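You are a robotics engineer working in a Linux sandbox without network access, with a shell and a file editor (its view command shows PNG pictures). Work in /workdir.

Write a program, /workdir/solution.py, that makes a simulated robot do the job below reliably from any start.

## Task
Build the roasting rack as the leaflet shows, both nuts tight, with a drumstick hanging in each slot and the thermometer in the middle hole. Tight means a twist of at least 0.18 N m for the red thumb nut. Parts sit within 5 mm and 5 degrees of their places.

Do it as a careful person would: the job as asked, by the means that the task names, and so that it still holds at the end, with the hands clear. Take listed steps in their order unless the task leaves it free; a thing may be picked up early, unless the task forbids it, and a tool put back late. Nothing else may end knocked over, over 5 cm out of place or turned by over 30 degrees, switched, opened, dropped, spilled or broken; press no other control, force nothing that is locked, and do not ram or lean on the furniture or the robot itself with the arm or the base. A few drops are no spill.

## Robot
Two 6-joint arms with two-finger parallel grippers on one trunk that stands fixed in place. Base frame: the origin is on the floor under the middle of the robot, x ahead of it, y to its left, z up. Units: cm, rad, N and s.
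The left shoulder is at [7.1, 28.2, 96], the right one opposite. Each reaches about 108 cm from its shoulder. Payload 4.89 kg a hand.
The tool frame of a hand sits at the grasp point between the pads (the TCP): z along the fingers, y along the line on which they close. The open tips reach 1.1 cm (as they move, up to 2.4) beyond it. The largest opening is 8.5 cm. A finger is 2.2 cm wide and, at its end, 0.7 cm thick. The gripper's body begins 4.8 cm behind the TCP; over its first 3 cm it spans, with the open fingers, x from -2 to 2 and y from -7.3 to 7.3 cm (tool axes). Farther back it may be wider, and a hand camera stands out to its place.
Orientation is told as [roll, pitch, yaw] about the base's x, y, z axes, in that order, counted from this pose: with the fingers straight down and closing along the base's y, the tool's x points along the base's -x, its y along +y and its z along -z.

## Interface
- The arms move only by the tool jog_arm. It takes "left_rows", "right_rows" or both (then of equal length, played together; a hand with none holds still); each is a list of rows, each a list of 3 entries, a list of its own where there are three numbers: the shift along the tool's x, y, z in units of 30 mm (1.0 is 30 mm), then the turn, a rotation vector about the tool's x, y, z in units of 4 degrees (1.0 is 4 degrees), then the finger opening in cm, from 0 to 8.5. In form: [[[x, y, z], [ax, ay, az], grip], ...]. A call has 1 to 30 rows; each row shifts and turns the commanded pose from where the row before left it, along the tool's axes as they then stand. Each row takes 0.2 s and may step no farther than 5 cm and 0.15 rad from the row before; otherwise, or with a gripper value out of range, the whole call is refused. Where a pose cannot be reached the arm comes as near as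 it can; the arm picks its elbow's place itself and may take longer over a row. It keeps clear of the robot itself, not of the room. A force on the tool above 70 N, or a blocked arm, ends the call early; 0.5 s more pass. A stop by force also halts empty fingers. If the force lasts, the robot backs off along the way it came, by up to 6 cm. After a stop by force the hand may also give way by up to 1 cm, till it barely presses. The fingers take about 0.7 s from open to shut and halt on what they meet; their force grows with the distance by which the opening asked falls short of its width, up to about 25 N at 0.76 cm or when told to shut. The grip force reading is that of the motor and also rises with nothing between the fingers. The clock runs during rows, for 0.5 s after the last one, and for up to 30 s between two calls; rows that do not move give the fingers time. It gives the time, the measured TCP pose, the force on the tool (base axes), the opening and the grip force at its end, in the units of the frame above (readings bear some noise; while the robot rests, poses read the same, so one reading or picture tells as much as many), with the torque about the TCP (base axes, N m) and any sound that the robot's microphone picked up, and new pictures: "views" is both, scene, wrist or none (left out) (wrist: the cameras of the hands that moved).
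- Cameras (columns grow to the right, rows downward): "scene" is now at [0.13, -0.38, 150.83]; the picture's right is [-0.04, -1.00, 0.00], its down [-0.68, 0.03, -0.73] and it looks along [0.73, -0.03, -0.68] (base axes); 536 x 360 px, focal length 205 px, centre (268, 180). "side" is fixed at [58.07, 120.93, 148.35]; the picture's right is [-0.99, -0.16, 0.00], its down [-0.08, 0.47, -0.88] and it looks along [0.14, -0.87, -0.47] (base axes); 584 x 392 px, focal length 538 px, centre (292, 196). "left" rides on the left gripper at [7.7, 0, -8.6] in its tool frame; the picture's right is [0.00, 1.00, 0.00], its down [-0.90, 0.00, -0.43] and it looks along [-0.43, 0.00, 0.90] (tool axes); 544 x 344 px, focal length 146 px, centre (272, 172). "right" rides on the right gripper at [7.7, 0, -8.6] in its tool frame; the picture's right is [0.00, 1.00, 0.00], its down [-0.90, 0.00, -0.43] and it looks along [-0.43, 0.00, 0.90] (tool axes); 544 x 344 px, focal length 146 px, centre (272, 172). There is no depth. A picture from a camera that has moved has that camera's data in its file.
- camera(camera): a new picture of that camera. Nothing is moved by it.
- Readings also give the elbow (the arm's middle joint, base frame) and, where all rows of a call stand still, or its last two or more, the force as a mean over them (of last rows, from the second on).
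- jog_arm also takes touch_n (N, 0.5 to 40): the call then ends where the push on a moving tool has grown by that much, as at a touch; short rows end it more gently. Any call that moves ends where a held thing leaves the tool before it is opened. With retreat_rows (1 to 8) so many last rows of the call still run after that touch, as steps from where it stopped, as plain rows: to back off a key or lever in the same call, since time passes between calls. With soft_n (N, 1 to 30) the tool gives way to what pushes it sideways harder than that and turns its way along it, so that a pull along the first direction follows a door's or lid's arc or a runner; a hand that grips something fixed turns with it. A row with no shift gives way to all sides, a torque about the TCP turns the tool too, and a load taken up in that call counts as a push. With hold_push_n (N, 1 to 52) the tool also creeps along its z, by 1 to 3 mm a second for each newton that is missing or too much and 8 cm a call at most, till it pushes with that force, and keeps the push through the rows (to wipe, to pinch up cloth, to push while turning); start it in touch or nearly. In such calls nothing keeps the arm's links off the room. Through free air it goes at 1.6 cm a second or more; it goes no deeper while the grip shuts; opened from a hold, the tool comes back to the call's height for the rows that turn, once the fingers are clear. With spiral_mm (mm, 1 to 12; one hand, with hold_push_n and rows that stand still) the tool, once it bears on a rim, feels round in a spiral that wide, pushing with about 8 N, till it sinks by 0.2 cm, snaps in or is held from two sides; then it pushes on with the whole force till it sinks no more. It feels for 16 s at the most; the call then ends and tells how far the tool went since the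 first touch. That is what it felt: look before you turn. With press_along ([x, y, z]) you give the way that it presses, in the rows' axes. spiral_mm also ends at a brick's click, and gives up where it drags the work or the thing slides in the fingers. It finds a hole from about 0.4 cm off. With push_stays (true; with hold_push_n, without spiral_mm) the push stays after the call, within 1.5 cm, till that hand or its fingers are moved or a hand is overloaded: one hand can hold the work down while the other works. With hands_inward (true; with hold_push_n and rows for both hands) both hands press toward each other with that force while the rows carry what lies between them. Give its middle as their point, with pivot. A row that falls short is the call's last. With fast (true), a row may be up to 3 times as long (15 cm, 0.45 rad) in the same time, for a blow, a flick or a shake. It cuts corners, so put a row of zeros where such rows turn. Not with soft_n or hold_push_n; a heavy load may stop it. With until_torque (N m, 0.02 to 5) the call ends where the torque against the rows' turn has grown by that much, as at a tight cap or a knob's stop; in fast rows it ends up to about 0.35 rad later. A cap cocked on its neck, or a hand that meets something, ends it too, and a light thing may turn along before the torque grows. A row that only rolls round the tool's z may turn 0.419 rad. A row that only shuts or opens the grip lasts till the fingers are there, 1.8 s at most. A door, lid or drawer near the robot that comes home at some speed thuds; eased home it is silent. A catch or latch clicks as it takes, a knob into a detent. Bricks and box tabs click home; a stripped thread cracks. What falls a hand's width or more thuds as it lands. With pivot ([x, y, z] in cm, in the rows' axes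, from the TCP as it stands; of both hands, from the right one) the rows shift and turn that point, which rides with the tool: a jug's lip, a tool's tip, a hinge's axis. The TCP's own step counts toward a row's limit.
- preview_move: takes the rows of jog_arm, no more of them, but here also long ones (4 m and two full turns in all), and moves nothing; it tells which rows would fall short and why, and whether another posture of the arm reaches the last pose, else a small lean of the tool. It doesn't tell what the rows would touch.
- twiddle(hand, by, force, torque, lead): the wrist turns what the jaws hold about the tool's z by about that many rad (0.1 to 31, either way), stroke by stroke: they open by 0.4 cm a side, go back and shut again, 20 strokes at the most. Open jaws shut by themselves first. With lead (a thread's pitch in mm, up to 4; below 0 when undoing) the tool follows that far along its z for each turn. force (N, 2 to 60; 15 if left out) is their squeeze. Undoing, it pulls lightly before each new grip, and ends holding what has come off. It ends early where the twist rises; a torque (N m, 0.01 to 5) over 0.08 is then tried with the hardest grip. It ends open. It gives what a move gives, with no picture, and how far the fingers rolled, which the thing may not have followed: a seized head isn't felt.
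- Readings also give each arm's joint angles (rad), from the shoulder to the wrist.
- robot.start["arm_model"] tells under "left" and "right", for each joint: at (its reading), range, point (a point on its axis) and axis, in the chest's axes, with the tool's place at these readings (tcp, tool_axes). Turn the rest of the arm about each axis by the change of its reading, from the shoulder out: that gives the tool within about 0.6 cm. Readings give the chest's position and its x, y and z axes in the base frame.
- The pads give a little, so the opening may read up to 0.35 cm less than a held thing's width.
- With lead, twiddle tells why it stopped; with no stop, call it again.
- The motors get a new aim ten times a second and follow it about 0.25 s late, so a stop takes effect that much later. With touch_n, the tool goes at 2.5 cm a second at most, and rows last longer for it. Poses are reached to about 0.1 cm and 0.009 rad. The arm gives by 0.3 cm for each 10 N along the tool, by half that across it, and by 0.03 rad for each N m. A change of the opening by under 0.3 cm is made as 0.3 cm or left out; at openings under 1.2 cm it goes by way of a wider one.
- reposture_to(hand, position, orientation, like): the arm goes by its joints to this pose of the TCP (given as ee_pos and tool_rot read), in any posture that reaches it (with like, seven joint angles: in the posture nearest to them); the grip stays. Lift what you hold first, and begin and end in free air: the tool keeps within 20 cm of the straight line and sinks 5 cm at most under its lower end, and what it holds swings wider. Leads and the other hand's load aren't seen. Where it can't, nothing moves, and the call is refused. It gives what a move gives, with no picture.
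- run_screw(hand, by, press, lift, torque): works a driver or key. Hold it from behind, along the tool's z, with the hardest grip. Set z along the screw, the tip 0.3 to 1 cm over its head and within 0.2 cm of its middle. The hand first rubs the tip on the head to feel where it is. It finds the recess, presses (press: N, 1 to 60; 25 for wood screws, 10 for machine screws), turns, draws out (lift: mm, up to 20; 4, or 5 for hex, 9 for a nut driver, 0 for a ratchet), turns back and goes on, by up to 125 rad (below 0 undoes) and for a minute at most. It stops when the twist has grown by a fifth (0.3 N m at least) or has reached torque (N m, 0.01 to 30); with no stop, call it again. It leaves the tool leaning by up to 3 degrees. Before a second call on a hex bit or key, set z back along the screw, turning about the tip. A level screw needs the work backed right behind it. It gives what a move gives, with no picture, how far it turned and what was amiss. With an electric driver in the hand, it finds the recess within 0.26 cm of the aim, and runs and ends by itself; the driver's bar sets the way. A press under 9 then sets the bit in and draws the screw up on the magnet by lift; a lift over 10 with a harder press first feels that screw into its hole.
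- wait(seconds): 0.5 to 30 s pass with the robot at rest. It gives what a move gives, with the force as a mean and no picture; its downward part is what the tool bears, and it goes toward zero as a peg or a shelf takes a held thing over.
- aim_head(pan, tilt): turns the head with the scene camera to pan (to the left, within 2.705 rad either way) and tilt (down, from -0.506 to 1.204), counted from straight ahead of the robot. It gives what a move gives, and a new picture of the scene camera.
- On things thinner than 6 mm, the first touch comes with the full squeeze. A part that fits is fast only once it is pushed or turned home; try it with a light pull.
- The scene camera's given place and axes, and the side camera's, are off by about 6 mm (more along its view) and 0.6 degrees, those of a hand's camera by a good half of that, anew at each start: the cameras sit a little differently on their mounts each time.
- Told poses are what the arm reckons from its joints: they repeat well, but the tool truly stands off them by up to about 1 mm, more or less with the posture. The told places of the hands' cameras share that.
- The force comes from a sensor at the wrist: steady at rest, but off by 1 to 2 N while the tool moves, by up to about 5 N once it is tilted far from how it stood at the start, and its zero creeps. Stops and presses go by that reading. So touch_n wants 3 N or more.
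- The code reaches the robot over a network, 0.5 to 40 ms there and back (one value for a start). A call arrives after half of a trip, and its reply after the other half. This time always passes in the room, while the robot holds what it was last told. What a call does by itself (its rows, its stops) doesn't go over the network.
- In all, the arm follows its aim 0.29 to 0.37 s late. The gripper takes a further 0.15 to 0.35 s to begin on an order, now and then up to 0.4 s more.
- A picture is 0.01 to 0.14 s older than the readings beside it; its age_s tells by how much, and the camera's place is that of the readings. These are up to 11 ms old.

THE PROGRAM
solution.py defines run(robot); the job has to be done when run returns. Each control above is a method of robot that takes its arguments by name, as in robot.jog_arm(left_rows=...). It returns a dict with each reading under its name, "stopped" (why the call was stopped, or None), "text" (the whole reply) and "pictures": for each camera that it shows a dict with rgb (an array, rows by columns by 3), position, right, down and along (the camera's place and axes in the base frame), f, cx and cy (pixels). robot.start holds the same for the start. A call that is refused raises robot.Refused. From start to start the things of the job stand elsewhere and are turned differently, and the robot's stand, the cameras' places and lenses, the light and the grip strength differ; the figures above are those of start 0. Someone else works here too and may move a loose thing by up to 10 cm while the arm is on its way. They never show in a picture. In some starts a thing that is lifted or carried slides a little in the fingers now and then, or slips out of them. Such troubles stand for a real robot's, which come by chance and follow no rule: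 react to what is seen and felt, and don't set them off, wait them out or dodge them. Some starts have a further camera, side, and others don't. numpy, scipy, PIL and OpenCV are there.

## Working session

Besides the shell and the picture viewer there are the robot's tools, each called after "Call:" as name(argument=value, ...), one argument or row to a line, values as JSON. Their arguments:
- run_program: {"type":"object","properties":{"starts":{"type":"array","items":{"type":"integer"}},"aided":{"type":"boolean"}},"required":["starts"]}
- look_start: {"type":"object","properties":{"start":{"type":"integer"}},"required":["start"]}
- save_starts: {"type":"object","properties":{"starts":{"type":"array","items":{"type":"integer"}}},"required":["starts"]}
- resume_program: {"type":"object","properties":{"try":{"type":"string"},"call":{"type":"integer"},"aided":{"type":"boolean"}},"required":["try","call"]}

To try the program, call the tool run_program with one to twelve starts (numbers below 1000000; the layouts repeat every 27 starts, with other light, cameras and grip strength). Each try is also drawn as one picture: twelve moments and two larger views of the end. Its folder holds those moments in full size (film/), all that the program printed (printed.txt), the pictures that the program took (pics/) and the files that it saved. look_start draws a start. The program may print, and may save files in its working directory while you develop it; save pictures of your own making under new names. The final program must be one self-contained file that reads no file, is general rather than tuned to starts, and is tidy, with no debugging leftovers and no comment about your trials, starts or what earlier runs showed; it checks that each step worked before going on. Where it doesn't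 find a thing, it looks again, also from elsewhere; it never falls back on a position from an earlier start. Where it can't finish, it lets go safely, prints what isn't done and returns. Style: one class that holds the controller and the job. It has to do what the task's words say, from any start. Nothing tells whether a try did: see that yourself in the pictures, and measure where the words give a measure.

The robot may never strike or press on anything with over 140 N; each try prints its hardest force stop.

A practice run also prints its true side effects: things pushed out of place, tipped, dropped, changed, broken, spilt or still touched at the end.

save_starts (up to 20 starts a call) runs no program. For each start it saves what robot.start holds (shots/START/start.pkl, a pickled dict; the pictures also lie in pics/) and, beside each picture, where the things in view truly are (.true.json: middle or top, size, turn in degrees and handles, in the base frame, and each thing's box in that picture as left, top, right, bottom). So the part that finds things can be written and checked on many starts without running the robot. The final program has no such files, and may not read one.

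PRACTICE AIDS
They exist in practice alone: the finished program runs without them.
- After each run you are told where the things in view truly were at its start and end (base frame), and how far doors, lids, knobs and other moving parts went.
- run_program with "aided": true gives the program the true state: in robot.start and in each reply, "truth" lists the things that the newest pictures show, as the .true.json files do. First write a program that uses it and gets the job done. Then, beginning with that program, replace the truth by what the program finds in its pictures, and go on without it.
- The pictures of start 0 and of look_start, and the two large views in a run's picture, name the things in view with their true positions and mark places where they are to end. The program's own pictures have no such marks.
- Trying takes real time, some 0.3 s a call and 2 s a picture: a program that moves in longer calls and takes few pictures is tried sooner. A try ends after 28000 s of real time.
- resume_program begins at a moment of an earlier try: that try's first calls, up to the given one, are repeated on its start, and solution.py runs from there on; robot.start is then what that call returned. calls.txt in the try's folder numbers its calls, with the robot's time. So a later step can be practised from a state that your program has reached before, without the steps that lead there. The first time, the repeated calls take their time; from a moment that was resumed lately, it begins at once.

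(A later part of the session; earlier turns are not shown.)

```bash
cd /workdir; ls runs/042_*/log.pkl; sed -n '/install the rail/,$p' runs/042_start202/dev.txt | cut -c1-200 | sed 's/  */ /g' | head -120
```

```text
runs/042_start181/log.pkl
runs/042_start188/log.pkl
runs/042_start190/log.pkl
runs/042_start191/log.pkl
runs/042_start194/log.pkl
runs/042_start202/log.pkl
runs/042_start203/log.pkl
runs/042_start206/log.pkl
 271.0 #155 install the rail
 272.1 #156 take left rail
 287.6 M20 rail sup 0.46 at [97.2 1.11 77.07] lean 0.1/0 E[0.1 0.11 0.07] mv 0.12
 289.7 M21 rail sup 0.43 at [97.14 1.08 77.11] lean 0.2/0 E[0.04 0.08 0.11] mv 0.07
 290.7 #166 feel left
 292.6 -> False short [-0.06 0.08 -0.08] p [94.27, 1.0, 78.65] F [0.6, 0.7, -0.8] T [-0.07, -0.09, -0.01] gap 4.84/0.1
 292.6 #167 close_on left rail
 295.6 -> p [94.25, 1.02, 78.58] F [0.4, 0.0, -2.4] T [0.01, -0.13, 0.04] gap 4.24/34.8
 297.4 #170 align left the rail
 306.6 M22 rail sup 0.38 at [78.22 1.14 94.9 ] lean 0.7/0 E[0.12 0.14 0.2 ] mv 0.17
 306.6 M22 post 1 sup 0.40 at [ 84.38 -17.55 84.6 ] lean 0.5/0 E[ 0.08 0.05 -0. ] mv 0.20
 306.6 M22 post 2 sup 0.40 at [84.45 19.75 84.6 ] lean 0.3/0 E[ 0.05 0.15 -0. ] mv 0.15
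 310.3 M23 rail sup 0.42 at [84.28 1.09 94.21] lean 1.1/1 E[0.08 0.09 0.21] mv 0.06
 311.4 #179 feel left
 314.4 -> True short [-0.07 -0.01 -0.54] p [81.49, 1.04, 94.06] F [1.5, -0.4, -1.3] T [0.01, -0.01, 0.05] gap 4.24/34.5
 314.4 #180 release left rail
 318.6 #183 inspect left rail the rail
 319.7 M24 rail sup 0.49 at [84.34 1.04 92.74] lean 0.7/0 E[0.04 0.14 0.24] mv 0.24
 319.7 #185 install the right nut
 320.8 #186 take right nut 1
 325.7 M25 nut 1 sup 0.48 at [ 73.12 -16.72 76.1 ] lean 0.1/0 E[-0.08 -0.02 -0.1 ] mv 0.04
 327.8 M26 nut 1 sup 0.52 at [ 73.13 -16.72 76.09] lean 0.1/0 E[-0.07 -0.02 -0.11] mv 0.01
 328.8 #193 feel right
 330.9 -> False short [ 0.02 0.03 -0.05] p [73.11, -16.75, 77.99] F [0.8, 0.5, 0.3] T [-0.1, 0.13, 0.01] gap 4.44/0.0
 330.9 #194 close_on right nut 1
 333.9 -> p [73.11, -16.76, 77.99] F [0.6, 0.5, 0.2] T [-0.1, 0.1, 0.01] gap 2.52/35.1
 335.6 #197 align right the right nut
 349.2 S27 rail sup 0.39 at [84.25 0.91 92.5 ] lean 0.0/0 E[-0.05 0.01 0. ]
 349.2 M28 nut 1 sup 0.35 at [ 84.39 -17.63 96. ] lean 0.3/0 E[-0.21 -0.03 0.1 ] mv 0.25
 349.2 M28 rail sup 0.42 at [84.23 0.93 92.46] lean 0.2/0 E[-0.07 0.03 -0.04] mv 0.05
 353.1 S29 rail sup 0.39 at [84.27 0.88 92.5 ] lean 0.0/0 E[-0.03 -0.02 0. ]
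 353.1 M30 nut 1 sup 0.37 at [ 84.41 -17.73 94.86] lean 0.2/0 E[-0.19 -0.03 0.06] mv 0.02
 353.1 M30 rail sup 0.41 at [84.25 0.86 92.5 ] lean 0.1/0 E[-0.05 -0.04 0. ] mv 0.03
 359.5 #213 start_thread right
 359.5 #213 force right
 363.1 -> [0.4 0.8 0.2]
 363.1 #215 feel right
 365.4 -> True short [-0. -0.05 -0.92] p [84.55, -17.69, 95.98] F [0.0, 0.9, 1.5] T [-0.14, 0.02, 0.01] gap 2.52/34.3
 372.0 #218 force right
 375.6 -> [0.4 0.2 0.1]
 382.0 #222 start_thread right
 382.0 #222 force right
 385.5 -> [0.3 0.4 1.1]
 385.5 #224 feel right
 387.9 -> True short [-0.01 -0.02 -0.87] p [84.66, -17.79, 95.93] F [-0.1, 0.6, 1.0] T [-0.11, 0.01, 0.0] gap 2.52/34.7
 394.3 #227 force right
 397.9 -> [ 0.5 0.2 -0.2]
 399.4 #230 tighten right nut 1 the right nut
 399.4 twiddle [84.44, -18.05, 95.64] the grip shut on nothing
 421.2 S31 rail sup 0.54 at [83.98 0.77 92.5 ] lean 0.0/0 E[-0.12 -0.23 0. ]
 421.2 -> p [84.45, -18.03, 98.67] F [0.2, 1.1, -0.2] T [-0.19, 0.03, -0.02] gap 3.84/0.0
 421.2 #236 find_again nut 1
 453.7 search nut 4.3s 1
 453.7 S32 nut sup 0.39 at [ 84.36 -18.52 93.98] lean 90.2/97 E[-0.04 -0.02 -0.02]
 453.7 F33 fallen nut 14.4s 3
 453.7 nut sup 0.33 at [ 84.38 -18.53 93.87] lean 69.0/97 E[-0.02 -0.03 -0.13]
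 453.7 nut sup 0.33 at [ 84.39 -18.54 93.83] lean 67.1/97 E[-0.01 -0.04 -0.17]
 453.7 nut sup 0.25 at [ 84.62 -18.5 93.83] lean 78.0/97 E[ 0.22 -0. -0.17]
 453.7 #258 identify nut 1
 487.6 -> I34 True nut 1 sup 0.38 at [ 84.33 -18.48 93.96] lean 96.6/97 E[-0.07 0.02 -0.04] axis [ 0.64 -0.76 -0.11]
 487.6 #267 take right nut 2
 497.8 M35 nut 2 sup 0.50 at [68.04 -3.43 76.09] lean 0.1/0 E[-0.06 -0.03 -0.11] mv 0.02
 499.9 M36 nut 2 sup 0.47 at [68.05 -3.43 76.08] lean 0.1/0 E[-0.05 -0.03 -0.12] mv 0.01
 500.8 #275 feel right
 502.8 -> False short [-0. 0.03 -0.02] p [68.05, -3.46, 77.95] F [0.0, 0.4, 0.3] T [-0.06, 0.02, 0.0] gap 4.44/0.0
 502.8 #276 close_on right nut 2
 505.8 -> p [68.04, -3.46, 77.95] F [0.0, 0.3, 0.6] T [-0.07, 0.02, 0.0] gap 2.56/34.9
 507.5 #279 align right the right nut
 507.5 !!! the right arm has no clear way
 507.5 #279 empty_hands
 507.5 #279 put_down right
 508.6 #280 feel right
 512.6 -> True short [-0.04 0.07 -0.38] p [68.06, -3.02, 77.95] F [0.6, 0.5, 1.4] T [-0.1, 0.1, 0.0] gap 2.56/34.9
 512.6 #281 release right nut 2
 516.7 #284 find_rack
 584.8 search pan 7.9s 1
 584.8 S37 pan sup 0.61 at [84.58 1.04 77.2 ] lean 0.0/0 E[-0.02 0.04 0. ]
 584.8 #329 find_again nut 2
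 624.6 search nut 4.0s 1
 624.6 S38 nut sup 0.50 at [68.08 -2.97 76.18] lean 0.0/0 E[-0.02 0.03 -0.02]
 624.6 #351 identify nut 2
 645.6 -> I39 True nut 2 sup 0.47 at [68.06 -2.97 76.09] lean 0.1/0 E[-0.04 0.03 -0.11] axis [ 0. -0. 1.]
 645.6 #361 take right nut 2
 654.2 M40 nut 2 sup 0.48 at [68.06 -3. 76.09] lean 0.0/0 E[-0.04 -0. -0.11] mv 0.03
 656.2 M41 nut 2 sup 0.50 at [68.08 -3.01 76.09] lean 0.0/0 E[-0.02 -0.01 -0.11] mv 0.02
 657.2 #368 feel right
 659.4 -> False short [-0.03 -0.09 0.04] p [68.11, -2.93, 77.9] F [-0.3, 0.4, 0.4] T [-0.07, -0.03, 0.01] gap 4.44/0.2
 659.4 #369 close_on right nut 2
 662.4 -> p [68.11, -2.94, 77.9] F [-0.1, 0.5, 0.7] T [-0.09, -0.01, 0.01] gap 2.56/34.5
 664.1 #372 align right the right nut
 664.1 !!! the right arm has no clear way
 664.1 #372 align right the right nut
 664.1 !!! the right arm has no clear way
 664.1 #372 empty_hands
 664.1 #372 put_down right
 665.3 #373 feel right
 669.3 -> True short [-0.05 -0. -0.38] p [68.13, -2.93, 77.9] F [0.2, 0.2, 1.7] T [-0.05, 0.05, 0.0] gap 2.56/34.6
 669.3 #374 release right nut 2
 673.4 #377 find_rack
 741.4 search pan 8.2s 1
 741.4 S42 pan sup 0.61 at [84.59 1.03 77.2 ] lean 0.0/0 E[-0.01 0.03 0. ]
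 741.4 #422 find_again nut 2
 781.2 search nut 3.8s 1
 781.2 S43 nut sup 0.51 at [68.07 -2.89 76.19] lean 0.0/0 E[-0.13 0.01 -0.01]
 781.2 #444 identify nut 2
 802.3 -> I44 True nut 2 sup 0.46 at [68.06 -2.89 76.1 ] lean 0.1/0 E[-0.14 0.01 -0.1 ] axis [0. 0. 1.]
 802.3 #454 take right nut 2
 810.5 M45 nut 2 sup 0.50 at [68.07 -2.91 76.1 ] lean 0.1/0 E[-0.13 -0.01 -0.1 ] mv 0.03
 812.6 M46 nut 2 sup 0.49 at [68.08 -2.95 76.09] lean 0.1/0 E[-0.12 -0.05 -0.11] mv 0.04
 813.6 #461 feel right
 815.7 -> False short [ 0.03 -0.03 0.09] p [68.05, -2.92, 77.85] F [0.6, 0.3, 0.4] T [-0.07, 0.09, 0.0] gap 4.39/0.1
 815.7 #462 close_on right nut 2
 818.7 -> p [68.03, -2.91, 77.85] F [0.4, -0.1, 0.0] T [-0.01, 0.06, 0.0] gap 2.56/34.5
 820.5 #465 align right the right nut
 820.5 !!! the right arm has no clear way
 820.5 #465 align right the right nut
 820.5 !!! the right arm has no clear way
 820.5 #465 align right the right nut
 820.5 !!! the right arm has no clear way
 820.5 !!! the right nut failed again and again
```

```bash
cd /workdir && ls && wc -l src/*.py
```

```text
__pycache__
backup
dev
dev_collect.py
dev_survey.py
lib.py
pics
rack.py
runs
shots
solution.py
src
start0
tools
v
CORRECTION: short stroke still dented once (038_145). Testing level vs leaning grips (tools/griptest.py, run 039)
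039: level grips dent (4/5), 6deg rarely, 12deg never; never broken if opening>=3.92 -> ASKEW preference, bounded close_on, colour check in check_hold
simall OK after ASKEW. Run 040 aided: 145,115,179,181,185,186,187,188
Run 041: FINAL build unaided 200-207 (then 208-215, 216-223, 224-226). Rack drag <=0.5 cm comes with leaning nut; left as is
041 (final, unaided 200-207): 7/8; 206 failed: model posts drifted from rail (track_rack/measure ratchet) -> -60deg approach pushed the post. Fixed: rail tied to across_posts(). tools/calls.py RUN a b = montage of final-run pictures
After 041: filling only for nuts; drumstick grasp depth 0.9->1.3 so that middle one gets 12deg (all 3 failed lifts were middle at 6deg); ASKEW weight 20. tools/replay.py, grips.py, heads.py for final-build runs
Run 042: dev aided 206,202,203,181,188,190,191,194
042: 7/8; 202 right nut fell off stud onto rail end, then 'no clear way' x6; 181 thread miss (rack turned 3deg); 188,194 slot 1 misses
  195 src/a_geometry.py
   89 src/b_shapes.py
  138 src/c_parts.py
  167 src/d_vision.py
  151 src/e_handling.py
  889 src/f_job.py
 1629 total
```

```bash
cd /workdir && sed -n 1,330p src/f_job.py
```

```text
class RackBuilder:
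    """The controller of both arms, and the job.

    A step that goes wrong raises RuntimeError and is tried anew; LookupError, where no way on is found, ends the job.
    """

    def __init__(self, robot):
        self.robot = robot
        self.reading = robot.start
        self.opening = {hand: 8.5 for hand in SIDE}
        self.mount = {hand: frame() for hand in SIDE}
        self.held = {hand: None for hand in SIDE}
        self.hop = 0.13 * X
        self.things, self.survey = [], []
        self.pan, self.board = thing("pan", "pan", frame()), None

    # Readings and plain moves

    def call(self, control, **arguments):
        """Runs a control of the robot and tells why it was stopped, if it was."""
        try:
            self.reading = getattr(self.robot, control)(**arguments)
        except self.robot.Refused as refusal:
            raise RuntimeError(f"{control} was refused: {refusal}") from refusal
        for hand, part in self.held.items():
            if part:
                part.pose = self.tool(hand) @ part.grip
        return self.reading["stopped"]

    def tool(self, hand):
        axes = Rotation.from_euler("xyz", self.reading[hand + "_tool_rot"]).as_matrix() @ DOWNWARD
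        return frame(self.reading[hand + "_ee_pos"], axes)

    def gap(self, hand):
        return self.reading[hand + "_finger_gap"]

    def jog(self, hand, poses, **options):
        """Runs the tool through the poses; tells whether something stopped it."""
        for first in range(0, len(poses), 30):
            way = [self.tool(hand), *poses[first:first + 30]]
            if norm(at(way[1]) - at(way[0])) > 4.9 or norm(swing(way[0], way[1])) > 0.148:
                return True
            rows = [[(at(inv(a), at(b)) / 3).tolist(), (np.degrees(swing(a, b)) / 4).tolist(), self.opening[hand]]
                    for a, b in zip(way, way[1:])]
            stopped = self.call("jog_arm", **{hand + "_rows": rows}, **options)
            self.check_hold(hand)
            if stopped:
                return True
        return False

    def move(self, hand, goal, step=1.0, within=0.6):
        """A straight move through free air."""
        for _ in range(4):
            stopped = self.jog(hand, straight(hand, self.tool(hand), goal, step))
            miss = apart(self.tool(hand), goal)
            if miss < within:
                return
            if stopped and norm(self.reading[hand + "_wrist_force"]) > 15:
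                break
        if miss > 1.0:
            raise RuntimeError(f"the {hand} arm was held up")

    def feel(self, hand, goal, force, step=0.3):
        """A straight move that ends at a touch; tells whether there was one."""
        return self.jog(hand, between(self.tool(hand), goal, step, 0.05), touch_n=force)

    def set_jaws(self, hand, opening):
        self.opening[hand] = float(np.clip(opening, 0, 8.5))
        if self.jog(hand, [self.tool(hand)]):
            self.jog(hand, [self.tool(hand)])
        for _ in range(4):
            before = self.gap(hand)
            self.call("wait", seconds=0.5)
            if abs(self.gap(hand) - before) < 0.05:
                return

    def force(self, hand):
        """The force on the tool, once it has settled."""
        for seconds in (1.5, 1.0):
            self.call("wait", seconds=seconds)
        return np.array(self.reading[hand + "_wrist_force"])

    def is_empty(self, hand):
        return self.gap(hand) < 0.3 or self.reading[hand + "_grasp_force"] < 0.6

    def check_hold(self, hand):
        """Raises if the held part is gone; the soft grip on a drumstick may read as none, so a look decides."""
        part = self.held[hand]
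        if not part or not self.is_empty(hand):
            return
        if part.kind != "drumstick" or not has_colour(part, [self.look(hand)], self.solids(part), 0.8):
            self.held[hand], part.grip, part.lost = None, None, True
            raise RuntimeError(f"the {part.name} slipped out of the fingers")

    # Keeping clear

    def solids(self, *but):
        return np.vstack([box((0, 0, 0))] + [placed(SOLIDS[t.kind], t.pose) for t in self.things
                                             if t not in but and not t.lost])

    def arm_solids(self, hand):
        pose = self.tool(hand)[None]
        return as_solids(np.vstack([carried(hand_balls(self.gap(hand)), pose)[0], posture(hand, pose)[2][0]]))

    def room(self, hand, poses, gap, *but, load=None, other_arm=True):
        """For each pose of the tool, the least clearance of arm and load; -9 where it is out of reach."""
        spare, roll, arm = posture(hand, poses)
        room = np.full(len(poses), -9.0)
        able = (spare > 0.1) & (np.abs(roll) < ROLL_LIMIT)
        if able.any():
            balls = hand_balls(gap)
            if load:
                balls = np.vstack([balls, as_balls(placed(SOLIDS[load.kind], load.grip))])
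            balls = np.concatenate([carried(balls, poses[able]), arm[able]], 1)
            room[able] = clearance(balls, self.solids(load, *but))
            if other_arm:
                between_arms = clearance(balls, self.arm_solids(OTHER[hand])) - ARM_MARGIN + MARGIN
                room[able] = np.minimum(room[able], between_arms)
        return room

    def route(self, hand, goal, margin=MARGIN):
        """Poses that lead to the goal by clear, straight legs, or None."""
        ends, gap, load = np.array([self.tool(hand), goal]), self.opening[hand], self.held[hand]
        at_ends = self.room(hand, ends, gap, load=load)
        if at_ends[1] < -0.4:
            return None
        stops = [shifted(end, shift) for end in ends
                 for shift in ((0, 0, 5), (0, 0, 12), (0, 0, 22), (-7, 0, 1), (-14, 0, 4), (-10, 0, 14), (-20, 0, 20))]
        stops += [backed(end, 9) for end in ends] + [PARK[hand]]
        stops += [frame((x, y * SIDE[hand], 112), aim(25)) for x, y in ((60, 15), (72, 35))]
        stops = np.concatenate([ends, np.array(stops)[self.room(hand, np.array(stops), gap, load=load) > 1]])

        def is_clear(a, b):
            poses = straight(hand, stops[a], stops[b], 2.0)
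            needed = [min(room - 0.3, 0.6 * room) + 0.05 * margin * np.array([apart(pose, end) for pose in poses])
                      for room, end in zip(at_ends, ends)]
            return np.all(self.room(hand, poses, gap, load=load) >= np.minimum(margin, np.minimum(*needed)))

        lengths = np.array([[8 + apart(a, b) for b in stops] for a in stops])
        cleared = set()
        while True:
            before = dijkstra(lengths, indices=0, return_predecessors=True)[1]
            if before[1] < 0:
                return None
            path = [1]
            while path[0]:
                path.insert(0, before[path[0]])
            for leg in zip(path, path[1:]):
                if leg not in cleared and not is_clear(*leg):
                    lengths[leg] = np.inf
                    break
                cleared.add(leg)
            else:
                return stops[path[1:]]

    def go(self, hand, goal, within=0.6):
        """Takes the tool to the goal round all that is known; the other arm makes way if it has to."""
        other = OTHER[hand]
        legs = self.route(hand, goal)
        if legs is None and not self.held[other] and apart(self.tool(other), PARK[other]) > 3:
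            self.follow(other, self.route(other, PARK[other], 1.5), 1.0)
            legs = self.route(hand, goal)
        self.follow(hand, self.route(hand, goal, 0.8) if legs is None else legs, within)

    def follow(self, hand, legs, within):
        if legs is None:
            raise RuntimeError(f"the {hand} arm has no clear way")
        for count, leg in enumerate(legs, 1):
            for _ in range(3 if self.holds_post(hand) else 0):
                if not self.jog(hand, straight(hand, self.tool(hand), leg, 1.0), touch_n=5):
                    break
                if self.make_up_slide(hand):
                    raise RuntimeError("the post slid down in the fingers and touched something")
            self.move(hand, leg, 2.0 if self.held[hand] else 3.5, within if count == len(legs) else 1.0)

    def park(self, hand):
        if apart(self.tool(hand), PARK[hand]) > 3:
            self.go(hand, PARK[hand], 1.0)

    # Looking

    def look(self, camera):
        self.call("wait", seconds=0.5)
        picture = self.robot.camera(camera=camera)["pictures"][camera]
        axes = Rotation.from_matrix(np.column_stack([picture[k] for k in ("right", "down", "along")])).as_matrix()
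        view = Record(rgb=cv2.GaussianBlur(picture["rgb"].astype(np.float32) / 255, (0, 0), 0.6), slopes={},
                      f=picture["f"], centre=np.array([picture["cx"], picture["cy"]]) - 0.5,
                      pose=frame(picture["position"], axes) @ self.mount.get(camera, frame()),
                      free=np.zeros(picture["rgb"].shape[:2], np.float32),
                      other_arm=np.vstack([self.arm_solids(hand) for hand in SIDE if hand != camera]))
        view.free[3:-3, 3:-3] = 1
        if camera in SIDE:
            mask_fingers(view, self.tool(camera), self.gap(camera))
        return view

    def look_from(self, hand, poses):
        """Views from those of the poses that the hand can get to."""
        views = []
        for pose in poses:
            if self.room(hand, pose[None], self.opening[hand], other_arm=False)[0] > MARGIN:
                self.go(hand, pose, 1.0)
                views.append(self.look(hand))
        return views

    def measure(self, views, *wanted, least=SEEN):
        """Fits things, each given with its play, to the views; tells whether all of them show."""
        for item, play in wanted:
            item.play, item.blockers = play, self.solids(item)
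            if item.grip is not None:
                item.hinge = inv(item.grip)
            else:
                item.hinge = inv(item.pose) @ frame(middle_of(item))
        before = [item.pose for item, _ in wanted]
        fit([item for item, _ in wanted], views)
        for (item, _), pose in zip(wanted, before):
            if item.support < least:
                item.pose = pose
        for hand, part in self.held.items():
            if part:
                part.grip = inv(self.tool(hand)) @ part.pose
        return all(item.support >= least for item, _ in wanted)

    def search(self, kind, views, poses, spots, *but, play=RESTING, span=3.0, count=1, earlier=()):
        """The best showing things of a kind that lie as one of the poses does, near one of the spots.

        What showed in the earlier views as well does not count.
        """
        step = min(span / 7, 0.4)
        shifts = grid((-span, span, step), (-span, span, step), 0)
        shape, blockers, hits, tried, found = OUTLINES[kind], self.solids(*but), [], [], []
        for spot, pose in itertools.product(spots, poses):
            now, then = (rate(nearest(some, spot), shape, shifted(pose, spot), shifts, blockers=blockers)
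                         for some in (views, earlier))
            best = (now - then).argmax()
            hits.append((now[best] - then[best], shifted(pose, spot + shifts[best])))
        for _, pose in sorted(hits, key=lambda hit: -hit[0]):
            if len(tried) < 6 + 3 * count and all(apart(pose, other) > 3 for other in tried):
                if kind not in KINDS or is_plausible(thing(kind, kind, pose), views, blockers):
                    item = fitted(kind, pose, nearest(views, at(pose)), play, blockers)
                    item.support -= rate(nearest(earlier, at(pose)), shape, item.pose, blockers=blockers)[0]
                    tried.append(pose)
                    found.append(item)
        chosen = []
        for item in sorted(found, key=lambda item: -item.support):
            taken = any(norm(middle_of(item) - middle_of(other)) < (12 if kind == "tray" else 2.4) for other in chosen)
            if item.support >= SEEN and not taken and len(chosen) < count:
                item.name = f"{kind} {len(chosen) + 1}" if count > 1 else kind
                chosen.append(item)
        return chosen

    def surfaces(self):
        """Spots, in the board's axes, all over what a part may lie on: board, table and fitted rail."""
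        on_table = grid((-BOARD[0] - 3, BOARD[0] + 6, 6), (-BOARD[1] - 10, BOARD[1] + 10, 6), -BOARD_THICKNESS)
        spots = [grid((-15, 15, 6), (-42, 42, 6), 0), on_table[(np.abs(on_table[:, :2]) > BOARD).any(1)]]
        spots += [at(inv(self.board.pose) @ rail.pose, grid(0, (-18, 18, 6), 0))
                  for rail in self.parts("rail") if rail.seated]
        return np.vstack(spots)

    def search_board(self, kind, views, poses, spots=None, **options):
        """A search at the given spots of the board, or all over and around it."""
        spots = at(self.board.pose, self.surfaces() if spots is None else spots)
        spots = spots[np.min([norm(spots - at(view.pose), axis=1) for view in views], 0) < 48]
        if kind in KINDS and KINDS[kind].hue:
            points = spots[:, None] + grid((-3, 3, 1), (-3, 3, 1), (0, 2, 1))
            votes = sum(coloured(view, project(view, points)[0], KINDS[kind].hue)[0].astype(int) for view in views)
            spots = spots[votes.max(1, initial=0) >= min(len(views), 2)]
        poses = [frame(axes=self.board.pose[:3, :3]) @ pose for pose in poses]
        return self.search(kind, views, poses, spots, **options)

    def search_fallen(self, kind, views):
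        """Parts that may lie on anything: single views give hints, and all of them tell height and slope."""
        how, found = KINDS[kind], []
        earlier = [] if how.hue else self.survey
        for view in views:
            alike = sorted(earlier, key=lambda other: apart(other.pose, view.pose))[:1]
            for hint in self.search_board(kind, [view], how.fallen, count=2, earlier=alike):
                middle = middle_of(hint)
                sight = (at(view.pose) - middle) / (at(view.pose) - middle)[2]
                poses = [frame(axes=turn(np.cross(sight, hint.pose[:3, 2]), slope)) @ shifted(hint.pose, -middle)
                         for slope in range(-24, 25, 8)]
                spots = middle + np.arange(-1.5, 5, 0.75)[:, None] * sight
                found += self.search(kind, views, poses, spots, play=LOOSE, span=1.5, earlier=earlier)
        return found

    # Taking stock

    def locate_pan(self, views, spots, yaws, step):
        """Searches for the pan round the spots, in height as well; tells whether it shows."""
        shifts, hits = step * grid((-4, 4, 1), (-4, 4, 1), (-7, 7, 1.4)), []
        for spot, yaw in itertools.product(spots, yaws):
            pose = frame(spot, turn(Z, yaw) @ self.pan.pose[:3, :3])
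            rates = rate(views, pan_outline, pose, shifts, 2.0)
            hits.append((rates.max(), shifted(pose, shifts[rates.argmax()])))
        pans = [thing("pan", "pan", pose) for _, pose in sorted(hits, key=lambda hit: -hit[0])[:4]]
        for pan in pans:
            pan.play = (3, 3, 3, 0, 0, 8)
            fit([pan], views, (4, 4, 3, 3, 2, 2, 1.4, 1.4))
        best = max(pans, key=lambda pan: pan.support)
        if best.support > 0.3:
            self.pan = best
        return best.support > 0.3

    def find_pan(self):
        views = []
        for ahead, inward, tilt in ((0, 0, 0), (12, 15, 15), (0, 15, 35)):
            for hand, side in SIDE.items():
                self.move(hand, frame(at(PARK[hand]) + (ahead, -side * inward, 0), aim(tilt)), 3.5, 1.0)
            views += [self.look(camera) for camera in ("left", "right", "scene")]
            if self.locate_pan(views, grid((66, 105, 13), (-26, 26, 13), 80), (-8, 0, 8), 1.5):
                return
        raise LookupError("the pan was not found")

    def overview(self, hand, back=0.0):
        """Views of one half of the board from above, with the camera turned all ways."""
        side = SIDE[hand]
        spots = ((-14, 34, 24, 20, 0), (-3, 45, 21, 5, 0), (-2, 30, 21, 0, 0), (-8, 24, 21, 0, -90),
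                 (-10, 8, 21, 0, 0), (-8, 14, 21, 0, 90), (0, 20, 22, 30, 150))
        views = self.look_from(hand, [frame(at(self.pan.pose, (x - back, side * y, z)), aim(tilt, 0, side * spin))
                                      for x, y, z, tilt, spin in spots])
        self.park(hand)
        return views

    def calibrate(self, hand, views):
        """Fits the place of a hand's camera, and the pan's, to views of the pan; tells whether they agree."""
        if not self.locate_pan(views, [at(self.pan.pose)], (-2, 0, 2), 0.7):
            return False
        self.pan.play, mount = (1, 1, 1, 0, 0, 2), frame()
        for self.pan.shape in (pan_outline, sockets_outline):
```

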